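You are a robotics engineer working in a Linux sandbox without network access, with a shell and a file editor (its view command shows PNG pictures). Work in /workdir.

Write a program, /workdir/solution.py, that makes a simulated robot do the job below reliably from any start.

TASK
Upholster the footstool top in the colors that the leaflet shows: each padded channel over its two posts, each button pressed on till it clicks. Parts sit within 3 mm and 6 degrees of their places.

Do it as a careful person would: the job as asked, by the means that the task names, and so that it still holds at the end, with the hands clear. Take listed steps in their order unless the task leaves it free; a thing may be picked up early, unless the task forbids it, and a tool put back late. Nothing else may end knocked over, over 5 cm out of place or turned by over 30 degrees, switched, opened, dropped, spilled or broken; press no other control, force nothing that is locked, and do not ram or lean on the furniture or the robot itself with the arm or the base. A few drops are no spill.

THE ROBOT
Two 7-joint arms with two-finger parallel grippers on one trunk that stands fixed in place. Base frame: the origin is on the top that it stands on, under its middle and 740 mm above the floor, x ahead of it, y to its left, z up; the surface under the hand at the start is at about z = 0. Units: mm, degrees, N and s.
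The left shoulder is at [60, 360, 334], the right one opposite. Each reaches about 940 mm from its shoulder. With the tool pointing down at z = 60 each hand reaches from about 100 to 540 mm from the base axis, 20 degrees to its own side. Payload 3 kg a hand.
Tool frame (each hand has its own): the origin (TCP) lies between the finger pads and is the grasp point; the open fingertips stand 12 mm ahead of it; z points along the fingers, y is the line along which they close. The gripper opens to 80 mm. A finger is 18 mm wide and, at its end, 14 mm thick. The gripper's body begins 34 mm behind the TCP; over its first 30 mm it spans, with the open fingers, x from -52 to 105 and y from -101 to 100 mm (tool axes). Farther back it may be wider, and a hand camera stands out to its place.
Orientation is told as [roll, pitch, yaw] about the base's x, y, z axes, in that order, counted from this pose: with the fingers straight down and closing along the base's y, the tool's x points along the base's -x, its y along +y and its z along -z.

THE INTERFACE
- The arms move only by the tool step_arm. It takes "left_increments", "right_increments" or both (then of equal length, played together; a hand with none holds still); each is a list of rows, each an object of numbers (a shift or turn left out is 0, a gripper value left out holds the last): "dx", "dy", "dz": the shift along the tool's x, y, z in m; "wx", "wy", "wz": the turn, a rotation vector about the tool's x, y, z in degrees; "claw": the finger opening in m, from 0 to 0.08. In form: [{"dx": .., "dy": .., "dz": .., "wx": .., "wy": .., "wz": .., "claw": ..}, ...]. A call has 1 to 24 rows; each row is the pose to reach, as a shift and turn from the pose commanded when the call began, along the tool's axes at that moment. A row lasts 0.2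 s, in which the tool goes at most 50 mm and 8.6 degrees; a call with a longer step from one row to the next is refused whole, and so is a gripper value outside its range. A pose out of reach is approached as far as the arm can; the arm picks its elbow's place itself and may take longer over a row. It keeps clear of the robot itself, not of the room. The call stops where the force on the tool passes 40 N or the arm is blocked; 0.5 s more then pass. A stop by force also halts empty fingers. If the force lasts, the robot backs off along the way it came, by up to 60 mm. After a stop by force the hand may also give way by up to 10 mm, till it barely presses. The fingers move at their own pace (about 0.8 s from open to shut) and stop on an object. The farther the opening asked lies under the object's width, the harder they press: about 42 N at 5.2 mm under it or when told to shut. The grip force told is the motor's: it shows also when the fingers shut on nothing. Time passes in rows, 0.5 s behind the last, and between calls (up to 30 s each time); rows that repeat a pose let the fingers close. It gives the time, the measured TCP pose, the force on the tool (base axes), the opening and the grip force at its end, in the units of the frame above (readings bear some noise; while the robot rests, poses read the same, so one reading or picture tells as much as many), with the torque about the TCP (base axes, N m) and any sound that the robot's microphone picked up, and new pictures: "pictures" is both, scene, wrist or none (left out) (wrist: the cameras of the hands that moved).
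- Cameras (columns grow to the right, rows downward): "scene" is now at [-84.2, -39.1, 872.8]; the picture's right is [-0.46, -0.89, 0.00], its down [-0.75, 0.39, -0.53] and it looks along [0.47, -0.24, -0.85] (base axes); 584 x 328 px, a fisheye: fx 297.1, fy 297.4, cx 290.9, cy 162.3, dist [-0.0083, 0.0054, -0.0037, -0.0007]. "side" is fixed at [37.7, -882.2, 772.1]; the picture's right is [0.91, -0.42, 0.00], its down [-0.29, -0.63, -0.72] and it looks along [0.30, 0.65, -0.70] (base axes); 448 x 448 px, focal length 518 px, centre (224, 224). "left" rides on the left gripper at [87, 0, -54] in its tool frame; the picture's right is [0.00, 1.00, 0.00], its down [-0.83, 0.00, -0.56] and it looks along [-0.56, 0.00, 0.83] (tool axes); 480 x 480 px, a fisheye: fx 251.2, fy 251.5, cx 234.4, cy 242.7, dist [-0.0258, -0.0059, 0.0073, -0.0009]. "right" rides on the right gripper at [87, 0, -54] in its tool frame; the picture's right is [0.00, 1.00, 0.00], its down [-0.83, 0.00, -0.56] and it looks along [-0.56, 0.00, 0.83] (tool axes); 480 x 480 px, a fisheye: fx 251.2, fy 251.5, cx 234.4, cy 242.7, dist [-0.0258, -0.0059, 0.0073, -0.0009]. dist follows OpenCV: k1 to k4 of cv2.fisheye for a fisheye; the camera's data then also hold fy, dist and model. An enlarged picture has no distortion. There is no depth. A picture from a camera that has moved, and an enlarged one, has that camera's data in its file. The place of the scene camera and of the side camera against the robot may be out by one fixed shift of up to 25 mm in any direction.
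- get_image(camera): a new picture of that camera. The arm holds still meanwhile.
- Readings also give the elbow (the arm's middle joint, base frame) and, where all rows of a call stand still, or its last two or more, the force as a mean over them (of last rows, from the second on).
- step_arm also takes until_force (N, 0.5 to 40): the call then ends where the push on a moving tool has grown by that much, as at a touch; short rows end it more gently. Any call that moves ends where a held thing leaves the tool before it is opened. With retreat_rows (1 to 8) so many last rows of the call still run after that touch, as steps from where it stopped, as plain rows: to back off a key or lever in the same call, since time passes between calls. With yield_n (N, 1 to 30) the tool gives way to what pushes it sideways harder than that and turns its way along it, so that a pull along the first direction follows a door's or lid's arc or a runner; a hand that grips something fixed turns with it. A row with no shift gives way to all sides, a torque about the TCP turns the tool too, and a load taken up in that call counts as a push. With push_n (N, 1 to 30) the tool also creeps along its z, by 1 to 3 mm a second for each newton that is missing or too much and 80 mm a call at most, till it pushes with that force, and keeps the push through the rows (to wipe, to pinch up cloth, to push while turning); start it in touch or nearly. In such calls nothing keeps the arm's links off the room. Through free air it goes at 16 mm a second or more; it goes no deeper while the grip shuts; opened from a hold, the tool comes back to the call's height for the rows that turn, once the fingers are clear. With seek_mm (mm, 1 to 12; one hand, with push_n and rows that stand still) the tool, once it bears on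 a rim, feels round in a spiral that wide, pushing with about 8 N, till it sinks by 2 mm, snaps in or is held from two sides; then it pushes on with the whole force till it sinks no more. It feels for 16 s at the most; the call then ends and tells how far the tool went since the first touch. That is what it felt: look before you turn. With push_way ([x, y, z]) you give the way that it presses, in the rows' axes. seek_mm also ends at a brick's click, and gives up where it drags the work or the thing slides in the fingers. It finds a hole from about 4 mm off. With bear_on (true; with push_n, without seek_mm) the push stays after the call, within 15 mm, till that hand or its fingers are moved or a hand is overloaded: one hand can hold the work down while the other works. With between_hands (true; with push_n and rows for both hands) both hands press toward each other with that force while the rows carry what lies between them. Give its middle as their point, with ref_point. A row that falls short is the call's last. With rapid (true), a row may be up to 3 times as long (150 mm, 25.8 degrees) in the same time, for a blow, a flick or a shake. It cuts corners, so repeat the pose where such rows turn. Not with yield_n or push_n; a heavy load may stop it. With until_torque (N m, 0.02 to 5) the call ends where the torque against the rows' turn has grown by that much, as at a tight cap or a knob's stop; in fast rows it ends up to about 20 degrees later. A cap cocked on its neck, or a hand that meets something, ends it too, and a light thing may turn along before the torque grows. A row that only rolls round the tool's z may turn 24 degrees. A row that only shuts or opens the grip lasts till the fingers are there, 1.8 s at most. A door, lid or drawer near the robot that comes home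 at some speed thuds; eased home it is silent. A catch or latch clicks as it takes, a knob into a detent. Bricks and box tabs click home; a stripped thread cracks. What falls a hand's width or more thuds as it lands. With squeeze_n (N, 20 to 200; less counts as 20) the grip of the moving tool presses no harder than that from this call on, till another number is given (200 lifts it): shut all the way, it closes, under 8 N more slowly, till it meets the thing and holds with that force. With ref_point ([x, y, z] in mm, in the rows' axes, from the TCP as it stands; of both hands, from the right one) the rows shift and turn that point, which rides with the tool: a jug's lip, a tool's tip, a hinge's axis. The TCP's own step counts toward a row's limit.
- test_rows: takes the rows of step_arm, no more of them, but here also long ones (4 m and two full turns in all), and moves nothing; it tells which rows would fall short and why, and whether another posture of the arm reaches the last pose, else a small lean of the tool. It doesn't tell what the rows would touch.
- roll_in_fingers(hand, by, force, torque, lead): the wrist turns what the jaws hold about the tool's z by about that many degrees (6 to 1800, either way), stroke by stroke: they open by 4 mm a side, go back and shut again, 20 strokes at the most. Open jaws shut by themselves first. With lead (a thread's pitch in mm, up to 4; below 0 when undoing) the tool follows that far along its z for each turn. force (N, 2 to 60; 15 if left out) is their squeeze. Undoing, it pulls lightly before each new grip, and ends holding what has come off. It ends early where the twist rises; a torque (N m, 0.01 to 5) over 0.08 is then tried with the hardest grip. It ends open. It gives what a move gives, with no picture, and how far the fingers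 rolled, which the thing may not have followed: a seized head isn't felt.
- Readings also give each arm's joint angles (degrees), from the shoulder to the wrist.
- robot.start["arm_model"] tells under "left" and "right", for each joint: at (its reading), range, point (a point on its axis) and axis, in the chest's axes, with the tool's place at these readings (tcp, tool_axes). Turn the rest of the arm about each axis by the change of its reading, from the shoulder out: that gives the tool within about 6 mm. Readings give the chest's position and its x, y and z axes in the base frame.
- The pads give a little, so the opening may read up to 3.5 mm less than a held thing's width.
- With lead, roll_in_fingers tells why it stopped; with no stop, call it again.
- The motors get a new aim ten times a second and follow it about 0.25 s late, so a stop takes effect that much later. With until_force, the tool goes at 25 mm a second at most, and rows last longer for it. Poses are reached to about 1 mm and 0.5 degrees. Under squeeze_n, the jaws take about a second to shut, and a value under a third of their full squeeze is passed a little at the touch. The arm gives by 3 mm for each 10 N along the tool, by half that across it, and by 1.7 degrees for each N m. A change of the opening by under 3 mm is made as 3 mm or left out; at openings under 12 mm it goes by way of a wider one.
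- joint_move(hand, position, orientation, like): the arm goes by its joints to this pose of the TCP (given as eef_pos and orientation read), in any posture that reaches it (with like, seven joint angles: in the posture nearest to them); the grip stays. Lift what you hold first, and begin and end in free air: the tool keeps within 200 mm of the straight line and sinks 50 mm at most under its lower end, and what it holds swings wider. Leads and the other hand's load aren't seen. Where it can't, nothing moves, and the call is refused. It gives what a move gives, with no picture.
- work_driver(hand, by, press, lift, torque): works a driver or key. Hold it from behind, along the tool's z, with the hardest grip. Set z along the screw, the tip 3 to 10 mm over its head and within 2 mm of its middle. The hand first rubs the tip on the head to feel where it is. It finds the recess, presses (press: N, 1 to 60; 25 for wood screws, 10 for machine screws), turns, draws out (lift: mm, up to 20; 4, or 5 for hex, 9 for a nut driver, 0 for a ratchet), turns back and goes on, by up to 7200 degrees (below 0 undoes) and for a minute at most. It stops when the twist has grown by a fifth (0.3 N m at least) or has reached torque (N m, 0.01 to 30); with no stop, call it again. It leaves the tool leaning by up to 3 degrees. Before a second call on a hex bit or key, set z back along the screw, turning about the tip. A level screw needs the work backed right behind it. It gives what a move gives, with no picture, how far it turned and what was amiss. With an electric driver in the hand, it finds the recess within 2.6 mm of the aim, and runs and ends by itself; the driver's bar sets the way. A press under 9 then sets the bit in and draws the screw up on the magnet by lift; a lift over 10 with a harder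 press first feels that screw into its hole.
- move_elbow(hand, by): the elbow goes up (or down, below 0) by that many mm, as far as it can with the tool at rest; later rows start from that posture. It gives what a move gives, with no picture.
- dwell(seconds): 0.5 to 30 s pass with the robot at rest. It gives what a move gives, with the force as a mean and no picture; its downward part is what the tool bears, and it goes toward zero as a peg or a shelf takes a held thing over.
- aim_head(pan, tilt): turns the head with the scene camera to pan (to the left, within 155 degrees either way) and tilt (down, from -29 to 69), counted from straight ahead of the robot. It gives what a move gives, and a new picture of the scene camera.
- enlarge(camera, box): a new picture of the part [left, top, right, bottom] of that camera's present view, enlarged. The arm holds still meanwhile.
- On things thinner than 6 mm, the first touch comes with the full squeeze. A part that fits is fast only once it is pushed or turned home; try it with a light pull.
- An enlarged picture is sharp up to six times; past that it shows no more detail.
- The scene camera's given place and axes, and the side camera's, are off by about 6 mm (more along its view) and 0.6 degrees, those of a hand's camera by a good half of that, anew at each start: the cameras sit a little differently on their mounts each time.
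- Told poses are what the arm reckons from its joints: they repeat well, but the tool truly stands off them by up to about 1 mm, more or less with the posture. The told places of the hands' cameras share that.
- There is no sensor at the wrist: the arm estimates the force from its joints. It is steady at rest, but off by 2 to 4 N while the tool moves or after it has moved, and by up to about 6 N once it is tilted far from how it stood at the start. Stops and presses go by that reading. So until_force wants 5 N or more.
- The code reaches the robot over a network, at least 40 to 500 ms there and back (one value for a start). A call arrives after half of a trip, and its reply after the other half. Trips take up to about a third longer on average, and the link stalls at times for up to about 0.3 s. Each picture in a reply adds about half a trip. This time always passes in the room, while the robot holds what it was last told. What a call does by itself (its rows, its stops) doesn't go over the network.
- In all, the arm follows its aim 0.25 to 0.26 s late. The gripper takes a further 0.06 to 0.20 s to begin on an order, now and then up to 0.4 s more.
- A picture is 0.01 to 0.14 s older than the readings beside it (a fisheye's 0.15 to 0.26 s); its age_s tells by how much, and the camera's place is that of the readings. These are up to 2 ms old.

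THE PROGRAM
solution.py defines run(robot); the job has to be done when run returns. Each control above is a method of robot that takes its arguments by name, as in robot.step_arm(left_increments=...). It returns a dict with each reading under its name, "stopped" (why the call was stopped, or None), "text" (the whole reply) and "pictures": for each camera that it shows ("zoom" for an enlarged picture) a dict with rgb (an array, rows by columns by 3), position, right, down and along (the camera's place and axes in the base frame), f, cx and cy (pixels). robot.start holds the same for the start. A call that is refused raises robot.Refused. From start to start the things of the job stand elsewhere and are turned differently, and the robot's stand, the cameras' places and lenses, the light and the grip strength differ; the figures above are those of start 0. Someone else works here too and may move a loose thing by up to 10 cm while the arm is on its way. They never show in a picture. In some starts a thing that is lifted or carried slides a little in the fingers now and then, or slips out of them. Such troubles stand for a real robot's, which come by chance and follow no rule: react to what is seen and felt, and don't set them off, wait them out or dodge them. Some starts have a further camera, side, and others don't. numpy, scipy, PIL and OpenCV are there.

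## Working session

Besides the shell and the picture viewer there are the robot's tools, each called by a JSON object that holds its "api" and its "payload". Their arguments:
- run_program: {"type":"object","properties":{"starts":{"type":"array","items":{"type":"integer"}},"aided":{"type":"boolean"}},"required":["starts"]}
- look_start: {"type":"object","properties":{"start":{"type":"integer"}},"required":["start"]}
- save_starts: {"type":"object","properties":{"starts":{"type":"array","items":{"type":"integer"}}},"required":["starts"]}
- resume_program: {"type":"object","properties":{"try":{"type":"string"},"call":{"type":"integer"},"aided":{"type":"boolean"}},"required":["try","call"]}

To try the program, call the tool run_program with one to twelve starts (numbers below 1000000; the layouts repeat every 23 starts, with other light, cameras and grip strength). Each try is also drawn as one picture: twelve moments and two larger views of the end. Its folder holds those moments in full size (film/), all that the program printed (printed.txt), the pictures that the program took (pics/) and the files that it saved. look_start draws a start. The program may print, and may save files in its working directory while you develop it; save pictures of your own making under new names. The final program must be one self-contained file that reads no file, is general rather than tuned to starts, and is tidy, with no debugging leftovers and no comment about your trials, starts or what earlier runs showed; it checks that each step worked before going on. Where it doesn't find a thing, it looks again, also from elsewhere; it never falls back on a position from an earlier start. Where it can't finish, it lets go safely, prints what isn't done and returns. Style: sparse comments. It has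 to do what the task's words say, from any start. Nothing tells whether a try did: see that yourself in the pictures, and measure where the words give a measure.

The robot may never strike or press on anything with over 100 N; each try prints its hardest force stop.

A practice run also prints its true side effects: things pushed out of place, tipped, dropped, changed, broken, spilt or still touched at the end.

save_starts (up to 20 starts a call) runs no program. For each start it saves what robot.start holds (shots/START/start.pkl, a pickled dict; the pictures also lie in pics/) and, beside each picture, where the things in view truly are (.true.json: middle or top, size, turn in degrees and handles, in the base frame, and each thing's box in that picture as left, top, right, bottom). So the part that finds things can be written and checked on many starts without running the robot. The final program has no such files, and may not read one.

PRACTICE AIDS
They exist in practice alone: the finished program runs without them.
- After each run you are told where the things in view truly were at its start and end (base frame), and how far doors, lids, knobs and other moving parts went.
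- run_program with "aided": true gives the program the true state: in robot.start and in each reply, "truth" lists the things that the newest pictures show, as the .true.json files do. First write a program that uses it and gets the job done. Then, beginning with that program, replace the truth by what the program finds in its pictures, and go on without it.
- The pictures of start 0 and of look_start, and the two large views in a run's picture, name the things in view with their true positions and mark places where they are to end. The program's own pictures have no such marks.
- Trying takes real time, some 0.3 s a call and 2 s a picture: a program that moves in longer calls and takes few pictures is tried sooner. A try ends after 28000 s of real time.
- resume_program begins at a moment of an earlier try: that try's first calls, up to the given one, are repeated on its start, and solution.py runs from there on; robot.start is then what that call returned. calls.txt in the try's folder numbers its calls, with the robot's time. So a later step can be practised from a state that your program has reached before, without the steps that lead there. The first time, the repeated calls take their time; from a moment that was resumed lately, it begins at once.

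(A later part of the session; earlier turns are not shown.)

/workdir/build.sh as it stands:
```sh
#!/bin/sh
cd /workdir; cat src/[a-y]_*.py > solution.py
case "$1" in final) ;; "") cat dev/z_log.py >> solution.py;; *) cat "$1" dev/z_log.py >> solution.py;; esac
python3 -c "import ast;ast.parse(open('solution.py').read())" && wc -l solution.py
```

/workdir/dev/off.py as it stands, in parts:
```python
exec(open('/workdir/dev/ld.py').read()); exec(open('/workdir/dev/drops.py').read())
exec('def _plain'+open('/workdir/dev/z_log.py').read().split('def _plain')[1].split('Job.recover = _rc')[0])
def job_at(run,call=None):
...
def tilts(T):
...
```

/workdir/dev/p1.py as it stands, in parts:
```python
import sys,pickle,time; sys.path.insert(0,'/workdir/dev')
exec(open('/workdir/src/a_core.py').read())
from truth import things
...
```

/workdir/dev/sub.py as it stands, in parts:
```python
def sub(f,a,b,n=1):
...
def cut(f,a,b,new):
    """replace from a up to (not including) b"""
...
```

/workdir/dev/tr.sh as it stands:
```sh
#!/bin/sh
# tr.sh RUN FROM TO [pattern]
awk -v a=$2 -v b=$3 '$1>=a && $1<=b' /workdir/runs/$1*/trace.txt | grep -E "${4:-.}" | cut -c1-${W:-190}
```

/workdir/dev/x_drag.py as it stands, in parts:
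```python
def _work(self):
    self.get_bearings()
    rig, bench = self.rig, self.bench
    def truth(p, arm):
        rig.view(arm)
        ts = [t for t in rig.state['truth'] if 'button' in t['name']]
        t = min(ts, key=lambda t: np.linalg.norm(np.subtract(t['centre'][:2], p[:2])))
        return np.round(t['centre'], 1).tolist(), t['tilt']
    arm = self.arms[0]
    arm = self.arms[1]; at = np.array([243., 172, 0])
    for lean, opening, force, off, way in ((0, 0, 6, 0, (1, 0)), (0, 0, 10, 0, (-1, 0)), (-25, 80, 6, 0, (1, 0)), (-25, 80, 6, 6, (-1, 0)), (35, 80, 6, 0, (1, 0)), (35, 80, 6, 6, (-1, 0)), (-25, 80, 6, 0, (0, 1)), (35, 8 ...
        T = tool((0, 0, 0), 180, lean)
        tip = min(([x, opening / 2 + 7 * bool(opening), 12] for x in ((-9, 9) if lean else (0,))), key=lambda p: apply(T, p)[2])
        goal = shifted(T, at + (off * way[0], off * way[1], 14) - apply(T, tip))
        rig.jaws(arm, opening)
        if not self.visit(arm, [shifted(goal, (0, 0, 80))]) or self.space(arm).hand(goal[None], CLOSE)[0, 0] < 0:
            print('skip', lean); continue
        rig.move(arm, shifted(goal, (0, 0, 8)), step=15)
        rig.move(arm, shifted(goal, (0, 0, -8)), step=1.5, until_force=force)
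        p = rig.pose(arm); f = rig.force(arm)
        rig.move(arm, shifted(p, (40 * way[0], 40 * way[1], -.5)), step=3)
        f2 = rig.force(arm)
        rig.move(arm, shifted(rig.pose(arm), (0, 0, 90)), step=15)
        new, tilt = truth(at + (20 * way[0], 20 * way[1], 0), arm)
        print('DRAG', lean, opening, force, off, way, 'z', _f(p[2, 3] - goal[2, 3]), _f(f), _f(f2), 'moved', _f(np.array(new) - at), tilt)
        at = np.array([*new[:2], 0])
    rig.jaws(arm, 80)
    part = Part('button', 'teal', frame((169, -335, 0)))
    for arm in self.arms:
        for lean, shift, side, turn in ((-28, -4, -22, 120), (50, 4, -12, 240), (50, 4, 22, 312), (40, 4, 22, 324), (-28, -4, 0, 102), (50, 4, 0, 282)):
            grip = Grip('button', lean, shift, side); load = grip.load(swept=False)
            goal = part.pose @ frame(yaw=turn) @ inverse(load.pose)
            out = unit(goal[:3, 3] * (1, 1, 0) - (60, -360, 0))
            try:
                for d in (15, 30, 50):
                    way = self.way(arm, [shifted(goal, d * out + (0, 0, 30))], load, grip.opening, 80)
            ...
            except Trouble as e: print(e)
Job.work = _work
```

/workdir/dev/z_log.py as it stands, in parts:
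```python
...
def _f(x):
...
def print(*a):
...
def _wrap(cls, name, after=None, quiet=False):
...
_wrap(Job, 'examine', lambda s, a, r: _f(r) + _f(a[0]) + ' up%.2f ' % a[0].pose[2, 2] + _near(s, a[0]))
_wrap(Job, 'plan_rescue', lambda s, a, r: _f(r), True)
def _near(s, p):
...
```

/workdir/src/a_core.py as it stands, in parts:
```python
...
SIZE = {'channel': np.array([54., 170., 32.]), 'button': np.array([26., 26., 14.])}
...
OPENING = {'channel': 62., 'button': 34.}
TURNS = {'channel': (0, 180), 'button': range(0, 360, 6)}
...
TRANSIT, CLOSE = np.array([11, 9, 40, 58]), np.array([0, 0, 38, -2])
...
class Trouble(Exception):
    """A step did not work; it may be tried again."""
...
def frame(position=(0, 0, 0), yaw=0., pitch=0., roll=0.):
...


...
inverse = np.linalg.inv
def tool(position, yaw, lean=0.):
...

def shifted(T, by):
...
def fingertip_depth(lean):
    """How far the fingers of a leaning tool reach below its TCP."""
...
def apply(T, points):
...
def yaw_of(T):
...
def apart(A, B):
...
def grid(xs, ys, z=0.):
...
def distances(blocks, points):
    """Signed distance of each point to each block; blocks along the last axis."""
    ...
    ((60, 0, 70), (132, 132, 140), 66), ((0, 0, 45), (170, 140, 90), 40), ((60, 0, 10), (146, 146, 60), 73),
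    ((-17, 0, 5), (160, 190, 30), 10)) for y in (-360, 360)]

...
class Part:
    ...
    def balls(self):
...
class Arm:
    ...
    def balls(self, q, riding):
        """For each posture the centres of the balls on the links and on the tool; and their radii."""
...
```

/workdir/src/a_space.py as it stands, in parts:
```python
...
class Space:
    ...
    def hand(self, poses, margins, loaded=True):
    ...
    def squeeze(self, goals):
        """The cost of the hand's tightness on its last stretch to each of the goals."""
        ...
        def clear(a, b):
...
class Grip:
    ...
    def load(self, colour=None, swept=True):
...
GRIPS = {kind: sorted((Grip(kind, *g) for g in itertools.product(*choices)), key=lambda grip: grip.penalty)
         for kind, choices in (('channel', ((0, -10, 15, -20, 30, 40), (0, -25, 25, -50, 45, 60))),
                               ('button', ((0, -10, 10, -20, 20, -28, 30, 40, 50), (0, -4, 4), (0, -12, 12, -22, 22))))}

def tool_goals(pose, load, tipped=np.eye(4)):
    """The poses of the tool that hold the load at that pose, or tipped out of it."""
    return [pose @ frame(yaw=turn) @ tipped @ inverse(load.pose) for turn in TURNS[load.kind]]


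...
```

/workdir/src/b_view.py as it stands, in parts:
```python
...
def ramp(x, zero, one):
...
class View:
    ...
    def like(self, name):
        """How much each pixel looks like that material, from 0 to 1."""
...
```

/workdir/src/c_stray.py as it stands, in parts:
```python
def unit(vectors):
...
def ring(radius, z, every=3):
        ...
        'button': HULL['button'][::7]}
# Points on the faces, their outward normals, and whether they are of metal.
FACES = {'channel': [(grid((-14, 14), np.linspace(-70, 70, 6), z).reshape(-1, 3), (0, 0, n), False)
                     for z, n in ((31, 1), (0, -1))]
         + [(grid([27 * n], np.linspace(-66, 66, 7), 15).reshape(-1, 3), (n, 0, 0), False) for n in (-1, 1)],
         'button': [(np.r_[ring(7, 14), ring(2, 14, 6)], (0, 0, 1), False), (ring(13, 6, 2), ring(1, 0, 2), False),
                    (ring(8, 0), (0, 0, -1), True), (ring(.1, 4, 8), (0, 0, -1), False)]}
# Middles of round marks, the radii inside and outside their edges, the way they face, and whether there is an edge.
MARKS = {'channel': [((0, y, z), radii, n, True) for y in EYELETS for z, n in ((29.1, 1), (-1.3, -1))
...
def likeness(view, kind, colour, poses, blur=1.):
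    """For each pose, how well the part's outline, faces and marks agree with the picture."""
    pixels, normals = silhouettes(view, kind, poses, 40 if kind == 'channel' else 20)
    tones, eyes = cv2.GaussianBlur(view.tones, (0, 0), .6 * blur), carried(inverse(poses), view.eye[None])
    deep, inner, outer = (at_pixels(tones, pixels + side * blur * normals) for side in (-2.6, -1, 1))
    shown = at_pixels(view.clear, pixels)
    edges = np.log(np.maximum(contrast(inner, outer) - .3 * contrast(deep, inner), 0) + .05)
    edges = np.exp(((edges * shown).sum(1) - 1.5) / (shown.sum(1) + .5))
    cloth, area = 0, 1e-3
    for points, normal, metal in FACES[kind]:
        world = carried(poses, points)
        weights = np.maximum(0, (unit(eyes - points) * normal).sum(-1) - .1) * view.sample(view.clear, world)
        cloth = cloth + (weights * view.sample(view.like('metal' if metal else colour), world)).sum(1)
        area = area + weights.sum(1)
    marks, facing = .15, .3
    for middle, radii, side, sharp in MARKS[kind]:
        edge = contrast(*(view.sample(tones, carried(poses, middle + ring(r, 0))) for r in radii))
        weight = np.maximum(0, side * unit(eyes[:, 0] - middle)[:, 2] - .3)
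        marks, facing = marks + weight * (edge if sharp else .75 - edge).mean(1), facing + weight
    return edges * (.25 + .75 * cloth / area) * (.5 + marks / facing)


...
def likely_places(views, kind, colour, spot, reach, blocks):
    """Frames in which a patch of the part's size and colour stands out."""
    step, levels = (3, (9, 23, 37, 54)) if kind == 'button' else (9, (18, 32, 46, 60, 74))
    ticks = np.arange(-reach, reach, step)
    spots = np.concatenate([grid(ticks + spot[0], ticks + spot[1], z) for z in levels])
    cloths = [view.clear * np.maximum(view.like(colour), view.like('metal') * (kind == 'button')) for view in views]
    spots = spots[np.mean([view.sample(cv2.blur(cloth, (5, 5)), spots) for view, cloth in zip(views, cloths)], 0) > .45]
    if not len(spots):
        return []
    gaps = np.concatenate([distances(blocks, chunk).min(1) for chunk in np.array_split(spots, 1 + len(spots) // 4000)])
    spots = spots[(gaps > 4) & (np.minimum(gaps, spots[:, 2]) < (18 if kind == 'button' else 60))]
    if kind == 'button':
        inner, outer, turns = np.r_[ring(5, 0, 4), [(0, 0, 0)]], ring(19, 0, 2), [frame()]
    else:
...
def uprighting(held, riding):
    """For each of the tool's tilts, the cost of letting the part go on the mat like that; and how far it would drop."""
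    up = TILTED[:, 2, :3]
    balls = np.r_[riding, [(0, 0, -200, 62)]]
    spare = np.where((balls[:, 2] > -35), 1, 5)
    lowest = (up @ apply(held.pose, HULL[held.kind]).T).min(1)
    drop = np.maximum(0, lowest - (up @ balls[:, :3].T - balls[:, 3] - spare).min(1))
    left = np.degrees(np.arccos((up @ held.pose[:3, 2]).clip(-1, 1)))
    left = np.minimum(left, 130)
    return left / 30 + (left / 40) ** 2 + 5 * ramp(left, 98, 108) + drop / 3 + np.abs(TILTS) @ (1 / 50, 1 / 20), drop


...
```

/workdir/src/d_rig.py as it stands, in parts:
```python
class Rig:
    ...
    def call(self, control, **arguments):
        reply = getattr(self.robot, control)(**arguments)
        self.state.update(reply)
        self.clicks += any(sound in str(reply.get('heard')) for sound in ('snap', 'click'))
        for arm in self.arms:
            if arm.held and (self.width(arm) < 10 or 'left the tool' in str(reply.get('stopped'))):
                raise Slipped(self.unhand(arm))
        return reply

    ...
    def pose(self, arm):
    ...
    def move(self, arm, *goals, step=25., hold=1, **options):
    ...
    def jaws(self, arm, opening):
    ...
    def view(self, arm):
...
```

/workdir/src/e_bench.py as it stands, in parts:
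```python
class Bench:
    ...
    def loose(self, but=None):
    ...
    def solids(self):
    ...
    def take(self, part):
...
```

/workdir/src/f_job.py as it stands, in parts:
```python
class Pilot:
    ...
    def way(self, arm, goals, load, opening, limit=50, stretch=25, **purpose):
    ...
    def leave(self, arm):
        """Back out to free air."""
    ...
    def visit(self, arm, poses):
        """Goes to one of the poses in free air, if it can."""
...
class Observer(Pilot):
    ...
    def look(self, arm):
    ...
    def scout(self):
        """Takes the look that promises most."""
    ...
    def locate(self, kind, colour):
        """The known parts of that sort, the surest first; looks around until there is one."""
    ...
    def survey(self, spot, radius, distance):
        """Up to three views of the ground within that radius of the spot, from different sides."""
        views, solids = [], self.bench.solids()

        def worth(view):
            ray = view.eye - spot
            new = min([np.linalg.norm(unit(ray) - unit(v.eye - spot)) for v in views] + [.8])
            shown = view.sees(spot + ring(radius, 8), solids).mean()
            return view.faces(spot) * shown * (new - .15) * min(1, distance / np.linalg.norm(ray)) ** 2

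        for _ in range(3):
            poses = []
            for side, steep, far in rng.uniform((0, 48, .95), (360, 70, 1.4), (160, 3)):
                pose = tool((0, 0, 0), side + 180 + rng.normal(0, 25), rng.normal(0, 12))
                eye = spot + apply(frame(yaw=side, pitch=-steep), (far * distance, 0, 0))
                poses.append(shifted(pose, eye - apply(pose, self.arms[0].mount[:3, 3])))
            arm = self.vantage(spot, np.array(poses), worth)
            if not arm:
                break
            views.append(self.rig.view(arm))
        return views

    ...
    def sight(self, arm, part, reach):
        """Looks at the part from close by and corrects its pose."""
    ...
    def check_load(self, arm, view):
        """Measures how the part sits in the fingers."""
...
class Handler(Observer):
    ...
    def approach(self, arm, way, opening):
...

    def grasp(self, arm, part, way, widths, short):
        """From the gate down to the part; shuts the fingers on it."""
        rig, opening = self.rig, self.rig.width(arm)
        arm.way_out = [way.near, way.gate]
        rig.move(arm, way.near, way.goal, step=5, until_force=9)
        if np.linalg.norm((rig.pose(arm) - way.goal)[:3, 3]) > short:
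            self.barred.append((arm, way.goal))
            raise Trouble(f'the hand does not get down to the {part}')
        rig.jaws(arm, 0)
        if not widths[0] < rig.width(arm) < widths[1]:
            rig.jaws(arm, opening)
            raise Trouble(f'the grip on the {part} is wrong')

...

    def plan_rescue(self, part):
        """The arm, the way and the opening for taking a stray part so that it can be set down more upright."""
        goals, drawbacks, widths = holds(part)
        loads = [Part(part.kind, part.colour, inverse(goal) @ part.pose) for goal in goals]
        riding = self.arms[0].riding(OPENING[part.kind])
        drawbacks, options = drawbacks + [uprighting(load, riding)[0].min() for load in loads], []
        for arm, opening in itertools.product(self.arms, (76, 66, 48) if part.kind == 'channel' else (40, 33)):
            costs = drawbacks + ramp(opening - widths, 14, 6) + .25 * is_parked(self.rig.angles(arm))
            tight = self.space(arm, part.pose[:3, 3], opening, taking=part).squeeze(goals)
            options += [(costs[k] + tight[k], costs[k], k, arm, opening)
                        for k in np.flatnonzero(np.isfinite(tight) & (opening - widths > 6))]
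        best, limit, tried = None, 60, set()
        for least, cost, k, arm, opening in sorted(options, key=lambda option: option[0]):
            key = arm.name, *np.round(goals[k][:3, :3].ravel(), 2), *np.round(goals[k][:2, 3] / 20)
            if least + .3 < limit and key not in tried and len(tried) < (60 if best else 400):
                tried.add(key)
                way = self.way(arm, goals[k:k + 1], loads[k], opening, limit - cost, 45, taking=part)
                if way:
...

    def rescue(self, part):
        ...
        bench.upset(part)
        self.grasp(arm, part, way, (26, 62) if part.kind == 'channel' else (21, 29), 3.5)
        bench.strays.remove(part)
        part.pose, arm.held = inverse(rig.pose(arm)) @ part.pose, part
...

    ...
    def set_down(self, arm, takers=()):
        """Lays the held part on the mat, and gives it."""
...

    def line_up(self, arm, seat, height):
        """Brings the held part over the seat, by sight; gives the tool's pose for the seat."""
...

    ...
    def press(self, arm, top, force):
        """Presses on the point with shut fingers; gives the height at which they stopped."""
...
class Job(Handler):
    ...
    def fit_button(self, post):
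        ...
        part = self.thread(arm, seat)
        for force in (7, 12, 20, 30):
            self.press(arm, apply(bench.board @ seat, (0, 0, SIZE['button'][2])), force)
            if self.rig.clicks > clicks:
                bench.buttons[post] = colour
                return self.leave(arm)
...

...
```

{"api": "run_program", "payload": {"starts": [115], "aided": true}}

```text
start 115: the program ran to its end; ended at 257 s after 189 calls; force stops 0; side effects: none; picture: runs/024_start115/film.png
truly, at the start (base frame, mm): footstool board middle [299.0, -185.0, 25.0], turned -2.0 degrees; padded channel middle [296.0, 76.0, 16.0], turned -79.0 degrees; padded channel middle [556.0, 184.0, 16.0], turned -60.0 degrees; padded channel middle [316.0, -472.0, 16.0], turned -108.0 degrees; padded channel middle [335.0, -364.0, 16.0], turned -87.0 degrees; covered button middle [243.0, 172.0, 7.0], turned -81.0 degrees; covered button middle [132.0, 184.0, 7.0], turned -68.0 degrees; covered button middle [206.0, -8.0, 7.0], turned 95.0 degrees; covered button middle [419.0, -12.0, 7.0], turned -166.0 degrees; covered button middle [287.0, -575.0, 7.0], turned 114.0 degrees; covered button middle [169.0, -335.0, 7.0], turned 79.0 degrees; covered button middle [474.0, -587.0, 7.0], turned 21.0 degrees; covered button middle [460.0, -437.0, 7.0], turned 103.0 degrees; leaflet middle [562.0, -173.0, 133.0], turned -89.0 degrees; wiring chart middle [811.0, -150.0, 195.0], turned 90.0 degrees
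truly, at the end (base frame, mm): footstool board middle [299.0, -185.0, 25.0], turned -2.0 degrees; padded channel middle [296.0, 76.0, 16.0], turned -79.0 degrees; padded channel middle [556.0, 184.0, 16.0], turned -60.0 degrees; padded channel middle [316.0, -472.0, 16.0], turned -108.0 degrees; padded channel middle [335.0, -364.0, 16.0], turned -87.0 degrees; covered button middle [159.0, 225.0, 7.0], turned -66.0 degrees; covered button middle [132.0, 184.0, 7.0], turned -68.0 degrees; covered button middle [206.0, -8.0, 7.0], turned 95.0 degrees; covered button middle [419.0, -12.0, 7.0], turned -166.0 degrees; covered button middle [287.0, -575.0, 7.0], turned 114.0 degrees; covered button middle [169.0, -335.0, 7.0], turned 79.0 degrees; covered button middle [474.0, -587.0, 7.0], turned 21.0 degrees; covered button middle [460.0, -437.0, 7.0], turned 103.0 degrees; leaflet middle [562.0, -173.0, 133.0], turned -89.0 degrees
#63 DRAG 0 0 6 0 (1, 0) z -7.50 [0.4, -1.0, 0.1] [-1.2, -1.5, -2.0] moved [-84.0, 53.0, 7.0] 0
#64 skip 0
#65 skip -25
#66 skip -25
#67 skip 35
#68 skip 35
#69 skip -25
#70 skip 35
#71 skip 0
#92 PROBE left -28 -4 -22 12:7Y 8:3Y 4:0n 0:-4n -4:-8n -8:-12n -12:-16n -16:-20n
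#93 NOWAY left 50 4 -12
#107 PROBE left 50 4 22 12:9n 8:5n 4:1n 0:-2n -4:-6n -8:-9n -12:-13n -16:-17n
#112 the left arm would fall short
#127 PROBE left -28 -4 0 12:1Y 8:-2n 4:-6n 0:-10n -4:-14n -8:-18n -12:-22n -16:-26n
#141 PROBE left 50 4 0 12:-1Y 8:-5n 4:-9n 0:-13n -4:-16n -8:-20n -12:-24n -16:-28n
#142 NOWAY right -28 -4 -22
#151 the right arm would fall short
#164 PROBE right 50 4 22 12:12n 8:8n 4:4n 0:0n -4:-3n -8:-7n -12:-11n -16:-15n
#172 the right arm would fall short
#172 NOWAY right -28 -4 0
#188 PROBE right 50 4 0 12:0Y 8:-3n 4:-7n 0:-11n -4:-15n -8:-19n -12:-23n -16:-27n
#189 Not done: channel 1, channel 2, channel 3, channel 4, button 1, button 2, button 3, button 4, button 5, button 6, button 7, button 8
views 17 cpu 25 MB 313
```

```bash
cd /workdir && python3 - <<'EOF'
s=open('dev/x_drag.py').read()
s=s[:s.index("    rig.jaws(arm, 80)\n    part = Part")]+"Job.work = _work\n"
s=s.replace("arm = self.arms[1]; at = np.array([243., 172, 0])","at = np.array([206., -8, 0]); self.visit(arm, [tool(at + (0, 0, 90), 0)]); at = np.array([*truth(at, arm)[0][:2], 0])")
s=s.replace("T = tool((0, 0, 0), 180, lean)","T = tool((0, 0, 0), 0, lean)")
s=s.replace("        if not self.visit(arm, [shifted(goal, (0, 0, 80))]) or","        bench.parts = [p for p in bench.parts if apart(p.pose, frame(at)) > 70]\n        if not self.visit(arm, [shifted(goal, (0, 0, 80))]) or")
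s=s.replace("(0, 0, 6, 0, (1, 0)), (0, 0, 10, 0, (-1, 0)), (-25, 80, 6, 0, (1, 0)), (-25, 80, 6, 6, (-1, 0)), (35, 80, 6, 0, (1, 0)), (35, 80, 6, 6, (-1, 0)), (-25, 80, 6, 0, (0, 1)), (35, 80, 12, 0, (0, -1)), (0, 80, 5, 5, (1, 0))",
 "(0, 0, 6, 0, (-1, 0)), (0, 0, 10, 0, (1, 0)), (-25, 80, 6, 0, (-1, 0)), (-25, 80, 6, 6, (1, 0)), (35, 80, 6, 0, (-1, 0)), (35, 80, 6, 6, (1, 0)), (-25, 80, 6, 0, (0, -1)), (35, 80, 12, 0, (0, 1)), (0, 80, 5, 5, (-1, 0)), (0, 80, 5, -5, (1, 0))")
s=s.replace("opening / 2 + 7 * bool(opening)","opening / 2 + 7 * bool(opening)")
s=s.replace("T = tool((0, 0, 0), 0, lean)","T = tool((0, 0, 0), 180, lean)")
s=s.replace("tool(at + (0, 0, 90), 0)","tool(at + (0, 0, 90), 180)").replace("opening / 2 + 7 * bool(opening)","(opening / 2 + 7) * bool(opening)")
open('dev/x_drag.py','w').write(s)
EOF
./build.sh dev/x_drag.py
```

```text
2279 solution.py
```

{"api": "run_program", "payload": {"starts": [115], "aided": true}}

```text
start 115: the program ran to its end; ended at 226 s after 127 calls; force stops 1, the hardest at 40 N; side effects: none; picture: runs/025_start115/film.png
truly, at the start (base frame, mm): footstool board middle [299.0, -185.0, 25.0], turned -2.0 degrees; padded channel middle [296.0, 76.0, 16.0], turned -79.0 degrees; padded channel middle [556.0, 184.0, 16.0], turned -60.0 degrees; padded channel middle [316.0, -472.0, 16.0], turned -108.0 degrees; padded channel middle [335.0, -364.0, 16.0], turned -87.0 degrees; covered button middle [243.0, 172.0, 7.0], turned -81.0 degrees; covered button middle [132.0, 184.0, 7.0], turned -68.0 degrees; covered button middle [206.0, -8.0, 7.0], turned 95.0 degrees; covered button middle [419.0, -12.0, 7.0], turned -166.0 degrees; covered button middle [287.0, -575.0, 7.0],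 turned 114.0 degrees; covered button middle [169.0, -335.0, 7.0], turned 79.0 degrees; covered button middle [474.0, -587.0, 7.0], turned 21.0 degrees; covered button middle [460.0, -437.0, 7.0], turned 103.0 degrees; leaflet middle [562.0, -173.0, 133.0], turned -89.0 degrees; wiring chart middle [811.0, -150.0, 195.0], turned 90.0 degrees
truly, at the end (base frame, mm): footstool board middle [299.0, -185.0, 25.0], turned -2.0 degrees; padded channel middle [315.0, 75.0, 16.0], turned -73.0 degrees; padded channel middle [556.0, 184.0, 16.0], turned -60.0 degrees; padded channel middle [316.0, -472.0, 16.0], turned -108.0 degrees; padded channel middle [335.0, -364.0, 16.0], turned -87.0 degrees; covered button middle [243.0, 172.0, 7.0], turned -81.0 degrees; covered button middle [132.0, 184.0, 7.0], turned -68.0 degrees; covered button middle [206.0, 1.0, 7.0], turned 95.0 degrees; covered button middle [419.0, -12.0, 7.0], turned -166.0 degrees; covered button middle [287.0, -575.0, 7.0], turned 114.0 degrees; covered button middle [169.0, -335.0, 7.0], turned 79.0 degrees; covered button middle [474.0, -587.0, 7.0], turned 21.0 degrees; covered button middle [460.0, -437.0, 7.0], turned 103.0 degrees; leaflet middle [562.0, -173.0, 133.0], turned -89.0 degrees
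#70 DRAG 0 0 6 0 (-1, 0) z 0.50 [-1.5, -0.5, -1.0] [2.5, -2.6, 0.6] moved [-3.0, 1.0, 7.0] 0
#78 DRAG 0 0 10 0 (1, 0) z 0.40 [1.3, -2.7, 3.0] [-1.5, -1.5, -0.5] moved [1.0, 0.0, 7.0] 0
#81 skip -25
#84 skip -25
#92 DRAG 35 80 6 0 (-1, 0) z 7.91 [0.0, 0.0, 2.5] [1.1, -1.7, 1.4] moved [0.0, 0.0, 7.0] 0
#100 DRAG 35 80 6 6 (1, 0) z 12.11 [-1.0, -0.5, 1.3] [-1.1, -1.4, 4.3] moved [0.0, 0.0, 7.0] 0
#103 skip -25
#111 DRAG 35 80 12 0 (0, 1) z 0.11 [-0.7, -0.1, 1.1] [-1.1, -0.7, 0.2] moved [0.0, 8.0, 7.0] 0
#119 DRAG 0 80 5 5 (-1, 0) z 0.50 [0.0, -2.6, 1.4] [2.6, -0.9, -1.0] moved [-1.0, 0.0, 7.0] 0
#127 DRAG 0 80 5 -5 (1, 0) z 0.20 [1.4, -0.4, 1.3] [-2.0, -1.9, 1.2] moved [3.0, 0.0, 7.0] 0
#127 Not done: channel 1, channel 2, channel 3, channel 4, button 1, button 2, button 3, button 4, button 5, button 6, button 7, button 8
views 24 cpu 25 MB 314
```

```bash
cd /workdir && python3 - <<'EOF'
s=open('dev/x_drag.py').read()
i=s.index("    for lean, opening, force, off, way in"); j=s.index("\n",i)
s=s[:i]+"    for lean, opening, force, off, way in ((0, 0, 2, 0, (-1, 0)), (0, 0, 4, 0, (1, 0)), (0, 80, 1.2, 0, (0, -1)), (0, 80, 2, 5, (0, 1)), (20, 80, 2, 0, (-1, 0)), (20, 80, 2, 5, (1, 0)), (-15, 80, 2, 5, (-1, 0)), (-15, 80, 3, 0, (1, 0))):"+s[j:]
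s=s.replace("until_force=force","until_force=6")
s=s.replace("rig.move(arm, shifted(p, (40 * way[0], 40 * way[1], -.5)), step=3)","rig.move(arm, shifted(p, (0, 0, -force)), shifted(p, (30 * way[0], 30 * way[1], -force)), step=2)")
s=s.replace("apart(p.pose, frame(at)) > 70","apart(p.pose, frame(at)) > 70 or p.kind == 'channel'")
s=s.replace("(0, 0, 80))]) or","(0, 0, 95))]) or")
open('dev/x_drag.py','w').write(s)
EOF
./build.sh dev/x_drag.py
```

```text
2279 solution.py
```

{"api": "run_program", "payload": {"starts": [115], "aided": true}}

```text
start 115: the program ran to its end; ended at 230 s after 150 calls; force stops 2, the hardest at 40 N; side effects: none; picture: runs/026_start115/film.png
truly, at the start (base frame, mm): footstool board middle [299.0, -185.0, 25.0], turned -2.0 degrees; padded channel middle [296.0, 76.0, 16.0], turned -79.0 degrees; padded channel middle [556.0, 184.0, 16.0], turned -60.0 degrees; padded channel middle [316.0, -472.0, 16.0], turned -108.0 degrees; padded channel middle [335.0, -364.0, 16.0], turned -87.0 degrees; covered button middle [243.0, 172.0, 7.0], turned -81.0 degrees; covered button middle [132.0, 184.0, 7.0], turned -68.0 degrees; covered button middle [206.0, -8.0, 7.0], turned 95.0 degrees; covered button middle [419.0, -12.0, 7.0], turned -166.0 degrees; covered button middle [287.0, -575.0, 7.0], turned 114.0 degrees; covered button middle [169.0, -335.0, 7.0], turned 79.0 degrees; covered button middle [474.0, -587.0, 7.0], turned 21.0 degrees; covered button middle [460.0, -437.0, 7.0], turned 103.0 degrees; leaflet middle [562.0, -173.0, 133.0], turned -89.0 degrees; wiring chart middle [811.0, -150.0, 195.0], turned 90.0 degrees
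truly, at the end (base frame, mm): footstool board middle [299.0, -185.0, 25.0], turned -2.0 degrees; padded channel middle [324.0, 74.0, 16.0], turned -83.0 degrees; padded channel middle [556.0, 184.0, 16.0], turned -60.0 degrees; padded channel middle [316.0, -472.0, 16.0], turned -108.0 degrees; padded channel middle [335.0, -364.0, 16.0], turned -87.0 degrees; covered button middle [243.0, 172.0, 7.0], turned -81.0 degrees; covered button middle [132.0, 184.0, 7.0], turned -68.0 degrees; covered button middle [190.0, -16.0, 7.0], turned 94.0 degrees; covered button middle [419.0, -12.0, 7.0], turned -166.0 degrees; covered button middle [287.0, -575.0, 7.0], turned 114.0 degrees; covered button middle [169.0, -335.0, 7.0], turned 79.0 degrees; covered button middle [474.0, -587.0, 7.0], turned 21.0 degrees; covered button middle [460.0, -437.0, 7.0], turned 103.0 degrees; leaflet middle [562.0, -173.0, 133.0], turned -89.0 degrees
#75 DRAG 0 0 2 0 (-1, 0) z 0.50 [-0.5, -4.4, 2.7] [3.4, -1.7, 4.9] moved [-26.0, -1.0, 7.0] 0
#83 DRAG 0 0 4 0 (1, 0) z 0.50 [-1.1, -1.7, 0.0] [-1.1, -2.0, 1.9] moved [11.0, 0.0, 7.0] 0
#91 DRAG 0 80 1.2 0 (0, -1) z 0.20 [0.7, -0.5, 2.9] [1.3, 2.7, 5.1] moved [0.0, -19.0, 7.0] 0
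#99 DRAG 0 80 2 5 (0, 1) z 0.20 [-0.7, -1.4, 1.6] [0.0, -2.3, 1.2] moved [1.0, 13.0, 7.0] 0
#107 DRAG 20 80 2 0 (-1, 0) z 1.85 [-0.5, -0.9, 1.7] [0.6, -2.1, 0.6] moved [-6.0, 0.0, 7.0] 0
#115 DRAG 20 80 2 5 (1, 0) z 0.25 [-2.3, 0.6, 1.4] [-1.5, -0.9, 2.2] moved [3.0, 0.0, 7.0] 0
#123 DRAG -15 80 2 5 (-1, 0) z -0.12 [0.0, -1.8, 0.7] [1.0, -2.7, -0.5] moved [-3.0, 0.0, 7.0] 0
#131 DRAG -15 80 3 0 (1, 0) z 0.18 [0.1, -2.2, 3.2] [-1.2, -2.1, 1.3] moved [4.0, -1.0, 7.0] 0
#131 Not done: channel 1, channel 2, channel 3, channel 4, button 1, button 2, button 3, button 4, button 5, button 6, button 7, button 8
views 25 cpu 24 MB 313
```

```bash
cd /workdir && dev/tr.sh 026 50 150 "!|POSTURE|REFUSED|get_bear|view" | cut -c1-420 | head -30; grep -c "" runs/026*/calls.txt; sed -n '58,80p' runs/026*/calls.txt | tr '\n' ';'; grep -h "  ! " runs/022_start115/trace.txt | grep -v "changed by as\|'snap'\| snap" | cut -c1-200 | head
```

```text
  50   78.8      REFUSED joint_move it found no way there; nothing moved [-34.0, -73.0, 84.0, 168.0, 80.0, 75.0, 36.0] [-35.0, -76.0, 86.0, 168.0, 83.0, 78.0, 37.0]
  50   78.8      REFUSED joint_move it found no way there; nothing moved [-34.0, -73.0, 84.0, 168.0, 80.0, 75.0, 36.0] [-35.0, -75.0, 85.0, 168.0, 81.0, 76.0, 37.0]
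  50   78.8      REFUSED joint_move it found no way there; nothing moved [-34.0, -73.0, 84.0, 168.0, 80.0, 75.0, 36.0] [-35.0, -76.0, 86.0, 168.0, 83.0, 78.0, 37.0]
  50   78.8      REFUSED joint_move it found no way there; nothing moved [-34.0, -73.0, 84.0, 168.0, 80.0, 75.0, 36.0] [-35.0, -75.0, 85.0, 168.0, 81.0, 76.0, 37.0]
  50   78.8      REFUSED joint_move it found no way there; nothing moved [-34.0, -73.0, 84.0, 168.0, 80.0, 75.0, 36.0] [-34.0, -74.0, 84.0, 168.0, 80.0, 75.0, 37.0]
  50   78.8      REFUSED joint_move it found no way there; nothing moved [-34.0, -73.0, 84.0, 168.0, 80.0, 75.0, 36.0] [-34.0, -74.0, 84.0, 168.0, 80.0, 75.0, 37.0]
  50   78.8      REFUSED joint_move it found no way there; nothing moved [-34.0, -73.0, 84.0, 168.0, 80.0, 75.0, 36.0] [-34.0, -73.0, 84.0, 168.0, 80.0, 75.0, 36.0]
  50   78.8      REFUSED joint_move it found no way there; nothing moved [-34.0, -73.0, 84.0, 168.0, 80.0, 75.0, 36.0] [-35.0, -76.0, 86.0, 168.0, 83.0, 78.0, 37.0]
  50   78.8      REFUSED joint_move it found no way there; nothing moved [-34.0, -73.0, 84.0, 168.0, 80.0, 75.0, 36.0] [-35.0, -75.0, 85.0, 168.0, 81.0, 76.0, 37.0]
  50   78.8      REFUSED joint_move it found no way there; nothing moved [-34.0, -73.0, 84.0, 168.0, 80.0, 75.0, 36.0] [-34.0, -74.0, 84.0, 168.0, 80.0, 75.0, 37.0]
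  50   78.8      REFUSED joint_move it found no way there; nothing moved [-34.0, -73.0, 84.0, 168.0, 80.0, 75.0, 36.0] [-34.0, -74.0, 84.0, 168.0, 80.0, 75.0, 37.0]
  50   78.8      REFUSED joint_move it found no way there; nothing moved [-34.0, -73.0, 84.0, 168.0, 80.0, 75.0, 36.0] [-34.0, -73.0, 84.0, 168.0, 80.0, 75.0, 36.0]
  53   83.0   view 13 (318.7 -221.0 135.1 y-60.2 t0.2)
  57   90.2   view 14 (275.5 -166.6 190.1 y140.1 t0.2)
  60  104.1  view 15 (356.8 -272.6 240.0 y-18.9 t15.0)
  60  104.1 get_bearings -> [(466.7 -175.1 0.0 y-89.0 t0.0) (682.5 -171.5 0.0 y-90.2 t0.0) (299.4 -185.4 -0.0 y-1.9 t0.0)]{'channel': ['teal', 'cream', 'grey', 'orange'], 'button': ['cream',
  65  118.9    POSTURE [61.0, 6.0, 7.0, 157.0, -3.0, 17.0, -109.0] [68.0, 6.0, -0.0, 157.0, -0.0, 17.0, -112.0]
  67  120.0 view 16 (206.1 -8.1 90.1 y179.8 t0.1)
  69  122.8    POSTURE [60.0, 0.0, 8.0, 157.0, -0.0, 23.0, -112.0] [68.0, 0.0, -0.0, 157.0, 0.0, 23.0, -112.0]
  72  128.2    ! step_arm stopped in row 8 (left hand): the force on the tool changed by as much None [206.0, -8.4, 26.5] [-0.0, -4.0, 3.0]
  75  134.2 view 17 (175.2 -8.5 114.2 y-179.8 t0.1)
  80  141.6    ! step_arm stopped in row 9 (left hand): the force on the tool changed by as much None [179.8, -9.4, 26.5] [-1.0, -2.0, 0.0]
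  81  144.6    ! step_arm stopped in row 12 (left hand): the force on the tool passed its limit  None [192.9, -9.2, 26.6] [-1.0, -2.0, 2.0]
  83  146.6 view 18 (192.2 -9.0 116.7 y179.7 t0.1)
  88  154.7    ! step_arm stopped in row 8 (left hand): the force on the tool changed by as much None [190.5, 37.6, 26.2] [1.0, -0.0, 3.0]
  91  161.2 view 19 (190.1 7.6 114.7 y-179.9 t0.3)
  96  168.4    ! step_arm stopped in row 8 (left hand): the force on the tool changed by as much None [191.1, 23.9, 26.2] [-1.0, -1.0, 2.0]
  99  174.8 view 20 (191.3 54.1 114.3 y180.0 t0.1)
 101  177.9    POSTURE [61.0, -6.0, 7.0, 164.0, -52.0, 23.0, -63.0] [68.0, -6.0, -0.0, 164.0, -54.0, 23.0, -62.0]
 104  182.9    ! step_arm stopped in row 6 (left hand): the force on the tool changed by as much None [196.4, 31.9, 30.2] [-0.0, -1.0, 2.0]
131
58 103.0 s joint_move;59 104.1 s dwell;60 104.2 s get_image;61 110.3 s joint_move;62 112.3 s joint_move;63 114.3 s joint_move;64 116.2 s joint_move;65 118.9 s joint_move;66 120.0 s dwell;67 120.1 s get_image;68 121.8 s step_arm;69 122.8 s joint_move;70 123.9 s dwell;71 126.0 s step_arm;72 128.2 s step_arm;73 132.2 s step_arm;74 134.2 s step_arm;75 134.4 s get_image;76 135.3 s step_arm;77 136.1 s joint_move;78 137.2 s dwell;79 139.3 s step_arm;80 141.6 s step_arm;  78  135.8      ! step_arm None thud [334.6, 88.2, 187.7] [-1.0, -3.0, 2.0]
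 147  241.0      ! step_arm None thud [389.4, 206.8, 271.1] [-0.0, -1.0, -0.0]
 490  818.5      ! step_arm None thud [300.3, 149.6, 125.5] [-3.0, -5.0, -0.0]
 811 1373.7       ! step_arm None pop [215.3, -141.0, 58.3] [-0.0, -2.0, -0.0]
 831 1398.8      ! step_arm None thud [300.0, 119.8, 125.4] [-4.0, -5.0, 1.0]
1355 2143.8      ! step_arm None thud [451.6, -598.8, 220.7] [0.0, -3.0, -1.0]
```

```bash
cd /workdir && dev/tr.sh 022_start115 803 816 | cut -c1-170; grep -h "pop" runs/0*/trace.txt | cut -c1-150; grep -c REFUSED runs/02[0-2]*/trace.txt | tr '\n' ' '; grep -h "press ->" runs/022*/trace.txt | awk '{print $5, int($6*2)/2}' | sort | uniq -c
```

```text
 806 1366.3   view 167 (215.8 -140.8 132.7 y-14.4 t0.1)
 806 1366.3   check_load -> cream button(0.5 0.0 15.1 y90.0 t0.0)1.00
 806 1366.3   track -> True(298.5 -186.4 0.0 y-2.0 t0.0)
 808 1368.8   view 168 (215.8 -141.2 89.4 y-14.4 t0.2)
 808 1368.8   check_load -> cream button(0.0 -0.2 15.1 y90.0 t0.0)1.00
 808 1368.8   track -> True(298.6 -186.3 0.2 y-2.0 t0.0)
 810 1372.7       ! step_arm stopped in row 7 (left hand): the force on the tool changed by as much snap [215.4, -141.0, 58.2] [0.0, -2.0, 0.0]
 810 1372.7   lower -> (215.4 -141.2 43.1 y-103.8 t0.1)
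 811 1373.7       ! step_arm None pop [215.3, -141.0, 58.3] [-0.0, -2.0, -0.0]
 811 1373.7   release -> cream button(215.4 -141.2 43.1 y-103.8 t0.1)1.00
 815 1378.8      ! step_arm stopped in row 6 (left hand): the force on the tool changed by as much None [215.4, -141.7, 70.1] [-3.0, -0.0, 2.0]
 815 1378.8  press -> 7 58.08
 816 1380.2 fit_button 2
 816 1380.2  pick left orange button(206.2 -7.6 0.0 y62.9 t0.0)2.54 grip0/0/0 way0.0(206.2 -7.6 14.7 y-39.1 t0.0)[0.0, 0.0, 50.0][68.0, 6.0, 0.0, 157.0, -0.0, 17.0, 29.0]
 811 1373.7       ! step_arm None pop [215.3, -141.0, 58.3] [-0.0, -2.0, -0.0]
runs/020_start100/trace.txt:10 runs/020_start101/trace.txt:1 runs/020_start94/trace.txt:2 runs/020_start95/trace.txt:3 runs/021_start102/trace.txt:4 runs/021_start103/trace.txt:2 runs/021_start104/trace.txt:4 runs/021_start108/trace.txt:0 runs/021_start109/trace.txt:9 runs/022_start115/trace.txt:22 runs/022_start120/trace.txt:2 runs/022_start122/trace.txt:2 runs/022_start128/trace.txt:3       2 12 56.5
     14 12 57
      1 12 57.5
      5 7 57
      8 7 57.5
     17 7 58
      1 7 58.5
```

```bash
cd /workdir && python3 - <<'EOF'
exec(open('dev/sub.py').read())
sub('src/d_rig.py',"""        self.clicks += any(sound in str(reply.get('heard')) for sound in ('snap', 'click'))
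""","""        heard = str(reply.get('heard'))
        self.clicks += heard.count('snap') + heard.count('click') - heard.count('pop')
""")
sub('src/a_core.py',"((-17, 0, 5), (160, 190, 30), 10)","((-10, 0, 5), (176, 194, 30), 14)")
# buttons: the metal underside mirrors its surroundings
sub('src/c_stray.py',"# Points on the faces, their outward normals, and whether they are of metal.","# Points on the covered faces, and their outward normals.")
cut('src/c_stray.py',"FACES = {","# Middles of","""FACES = {'channel': [(grid((-14, 14), np.linspace(-70, 70, 6), z).reshape(-1, 3), (0, 0, n)) for z, n in ((31, 1), (0, -1))]
         + [(grid([27 * n], np.linspace(-66, 66, 7), 15).reshape(-1, 3), (n, 0, 0)) for n in (-1, 1)],
         'button': [(np.r_[ring(7, 14), ring(2, 14, 6)], (0, 0, 1)), (ring(13, 7, 1), ring(1, 0, 1))]}
""")
sub('src/c_stray.py',"for points, normal, metal in FACES","for points, normal in FACES")
sub('src/c_stray.py',"view.like('metal' if metal else colour)","view.like(colour)")
sub('src/c_stray.py',"5 * ramp(left, 98, 108)","5 * ramp(left, 85, 97)")
sub('src/f_job.py',"""        for force in (7, 12, 20, 30):
            self.press(arm, apply(bench.board @ seat, (0, 0, SIZE['button'][2])), force)
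            if self.rig.clicks > clicks:
""","""        top = apply(bench.board @ seat, (0, 0, SIZE['button'][2]))
        for force in (12, 20, 30):
            height = self.press(arm, top, force)
            if self.rig.clicks > clicks or force == 30 and abs(height - top[2]) < 1.2:
""")
cut('src/f_job.py',"    def grasp(self","    def plan_rescue",'''    def home_in(self, arm, part, way):
        """From the gate to just over the part, by sight; gives the corrected way."""
        planned = part.pose
        for reach in (14, 6):
            self.sight(arm, part, reach)
            near, goal = (part.pose @ inverse(planned) @ T for T in (way.near, way.goal))
            slack = self.space(arm, taking=part).hand(np.array([near, goal]), CLOSE).min()
            if slack < -1 or apart(goal, way.goal) > 25:
                raise Trouble(f'the {part} calls for another approach')
            arm.way_out = [way.gate]
            if reach > 6:
                self.rig.move(arm, near, step=12, hold=2)
        return replace(way, near=near, goal=goal)

    def descend(self, arm, part, way, short):
        arm.way_out = [way.near, way.gate]
        self.rig.move(arm, way.near, way.goal, step=5, until_force=9)
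        if np.linalg.norm((self.rig.pose(arm) - way.goal)[:3, 3]) > short:
            self.barred.append((arm, way.goal))
            raise Trouble(f'the hand does not get down to the {part}')

    def grasp(self, arm, part, least, most):
        rig, opening = self.rig, self.rig.width(arm)
        rig.jaws(arm, 0)
        if not least < rig.width(arm) < most:
            rig.jaws(arm, opening)
            raise Trouble(f'the grip on the {part} is wrong')

    def pick(self, arm, part, grip, way):
        rig, width = self.rig, SIZE[part.kind][0]
        self.approach(arm, way, grip.opening)
        self.descend(arm, part, self.home_in(arm, part, way), 2.5)
        self.grasp(arm, part, width - 4.3, width + 1.7)
        self.bench.take(part)
        in_hand = inverse(rig.pose(arm)) @ part.pose
        arm.held = grip.load(part.colour)
        arm.held.pose[[0, 2], 3] = in_hand[[0, 2], 3]
        self.check_load(arm, rig.view(arm))
        self.leave(arm)

    def plan_nudge(self, part):
        """The arm, the way, the opening and the slide that bring the part to where there is most room for a grip."""
        bench, options = self.bench, []
        others, loads = bench.solids() + bench.loose(part), [grip.load() for grip in GRIPS[part.kind][:12]]
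        for arm, turn in itertools.product(self.arms, TURNS[part.kind]):
            start = part.pose @ frame(yaw=turn)
            slide = SLIDE[part.kind] * start[:3, 1]
            track = [replace(part, pose=shifted(start, share * slide)).balls() for share in (0, .5, 1)]
            gaps = [(distances(others, balls[:, :3]).min(1) - balls[:, 3]).min() for balls in track]
            if min(gaps) < min(0, gaps[0] - 2):
                continue
            grips = np.array([goal for load in loads for goal in tool_goals(shifted(start, slide), load)[::1 + 2 * (part.kind == 'button')]])
            room = self.space(arm, start[:3, 3], OPENING[part.kind], taking=part).hand(grips, CLOSE)[:, :3].min(1).max()
            for opening, pushes in PUSHES[part.kind].items():
                goals, space = start @ pushes, self.space(arm, start[:3, 3], opening, taking=part)
                costs = np.maximum(space.squeeze(goals), space.squeeze(shifted(goals, slide))) - min(room, 8) / 2
                options += [(costs[k], arm, goals[k], opening, slide) for k in np.argsort(costs)[:4] if costs[k] < 50]
        for _, arm, goal, opening, slide in sorted(options, key=lambda option: option[0])[:60]:
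            way = self.way(arm, [goal], None, opening, taking=part)
            if way:
                return arm, way, opening, slide

    def nudge(self, part):
        """Slides a part that no hand can grip along the mat, with one finger."""
        rig, plan = self.rig, self.plan_nudge(part)
        if not plan:
            self.scout()
            raise Trouble(f'no hand gets at the {part}')
        arm, way, opening, slide = plan
        self.approach(arm, way, opening)
        way = self.home_in(arm, part, way)
        self.descend(arm, part, way, 2.5)
        rig.move(arm, shifted(way.goal, slide), step=5, until_force=12)
        moved = (rig.pose(arm) - way.goal)[:3, 3] * (1, 1, 0)
        part.pose = shifted(part.pose, moved - 4 * unit(moved))
        arm.way_out = [shifted(T, moved - 4 * unit(moved)) for T in (way.goal, way.near)] + [way.gate]
        self.leave(arm)
        self.look(arm)

''')
sub('src/f_job.py',"""        self.grasp(arm, part, way, (26, 62) if part.kind == 'channel' else (21, 29), 3.5)
""","""        self.descend(arm, part, way, 3.5)
        self.grasp(arm, part, *((26, 62) if part.kind == 'channel' else (21, 29)))
""")
cut('src/f_job.py',"        for _ in range(3):\n            parts, takers","    def line_up",'''        for detour in (2.5, 6, 50, 50):
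            parts, takers = self.locate(kind, colour), self.takers(kind, seat)
            if not takers:
                self.barred.clear()
                raise Trouble(f'no hand gets the {colour} {kind} to its place')
            part, plan = next(((p, plan) for p in parts if (plan := self.plan(p, seat, takers[0][0] + detour))), (None, None))
            if not plan:
                self.nudge(parts[0])
                continue
            arm, grip, way, direct = plan
            self.pick(arm, part, grip, way)
            if direct:
                return arm
            self.bench.parts.append(self.set_down(arm, takers))
        raise Trouble(f'no grip on the {colour} {kind} suits its place')

''')
sub('src/a_space.py',"def tool_goals(",'''def pushes(leans, shifts, ahead, height):
    """Poses of the tool for sliding a part along its y, with the TCP that far ahead of the part's middle."""
    return np.array([frame((0, y, 0), turn) @ tool((shift, 0, height + fingertip_depth(lean)), 0, lean)
                     for lean, shift, y, turn in itertools.product(leans, shifts, ahead, (0, 180))])


# By opening: shut fingers push with their back, open ones with the back or the pad of one finger.
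PUSHES = {'channel': {1: pushes((0, -20, 30), [0], [-105], 12), 80: pushes((0, -20, 30), [0], [-145], 12)},
          'button': {80: pushes((0, -15, -25, -31, 25, 40), (0, -4, 4, -8, 8), (23, -71), 2.5)}}
SLIDE = {'channel': 90, 'button': 45}


def tool_goals(''')
sub('dev/z_log.py',"_wrap(Job, 'plan_rescue'","_wrap(Job, 'plan_nudge', lambda s, a, r: _f(r), True)\n_wrap(Job, 'plan_rescue'")
EOF
cat > dev/y5.py <<'EOF'
exec(open('/workdir/dev/off.py').read())
j=job_at('022_start115',1404); b=j.bench
part=[p for p in b.parts if p.colour=='teal'][0]; b.parts=[part]; j.barred=[]
seat=b.seat('button',4)
for xy in ((169,-335),(165,-350),(150,-300),(160,-380),(-50,50),(110,-262)):
  part.pose=frame((*xy,0)); print('---',xy)
  for _ in range(4):
    t=time.time(); p=j.plan(part,seat,4); t=time.time()-t
    if p: print('plan',p[0].name,p[1],round(p[2].cost,1),'%.1fs'%t); break
    t2=time.time(); p=j.plan_nudge(part)
    if not p: print('no nudge','%.1fs %.1fs'%(t,time.time()-t2)); break
    arm,way,opening,slide=p
    print('nudge',arm.name,round(way.cost,1),tilts(way.goal),apply(inverse(frame(way.goal[:3,3],yaw_of(way.goal))),part.pose[:3,3]).round(),slide.round(),j.space(arm,way.spot,80,taking=part).hand(way.goal[None],CLOSE)[0].round(1),'%.1fs %.1fs'%(t,time.time()-t2))
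    part.pose=shifted(part.pose,slide*.9)
EOF
export OMP_NUM_THREADS=1 OPENBLAS_NUM_THREADS=1; timeout 550 python3 dev/y5.py
```

```text
--- (169, -335)
no nudge 2.8s 4.0s
--- (165, -350)
no nudge 2.0s 4.6s
--- (150, -300)
no nudge 2.0s 3.0s
--- (160, -380)
no nudge 1.9s 4.3s
--- (-50, 50)
plan right Grip(kind='button', lean=50, shift=4, side=12) 2.4 3.2s
--- (110, -262)
no nudge 2.1s 3.5s
```

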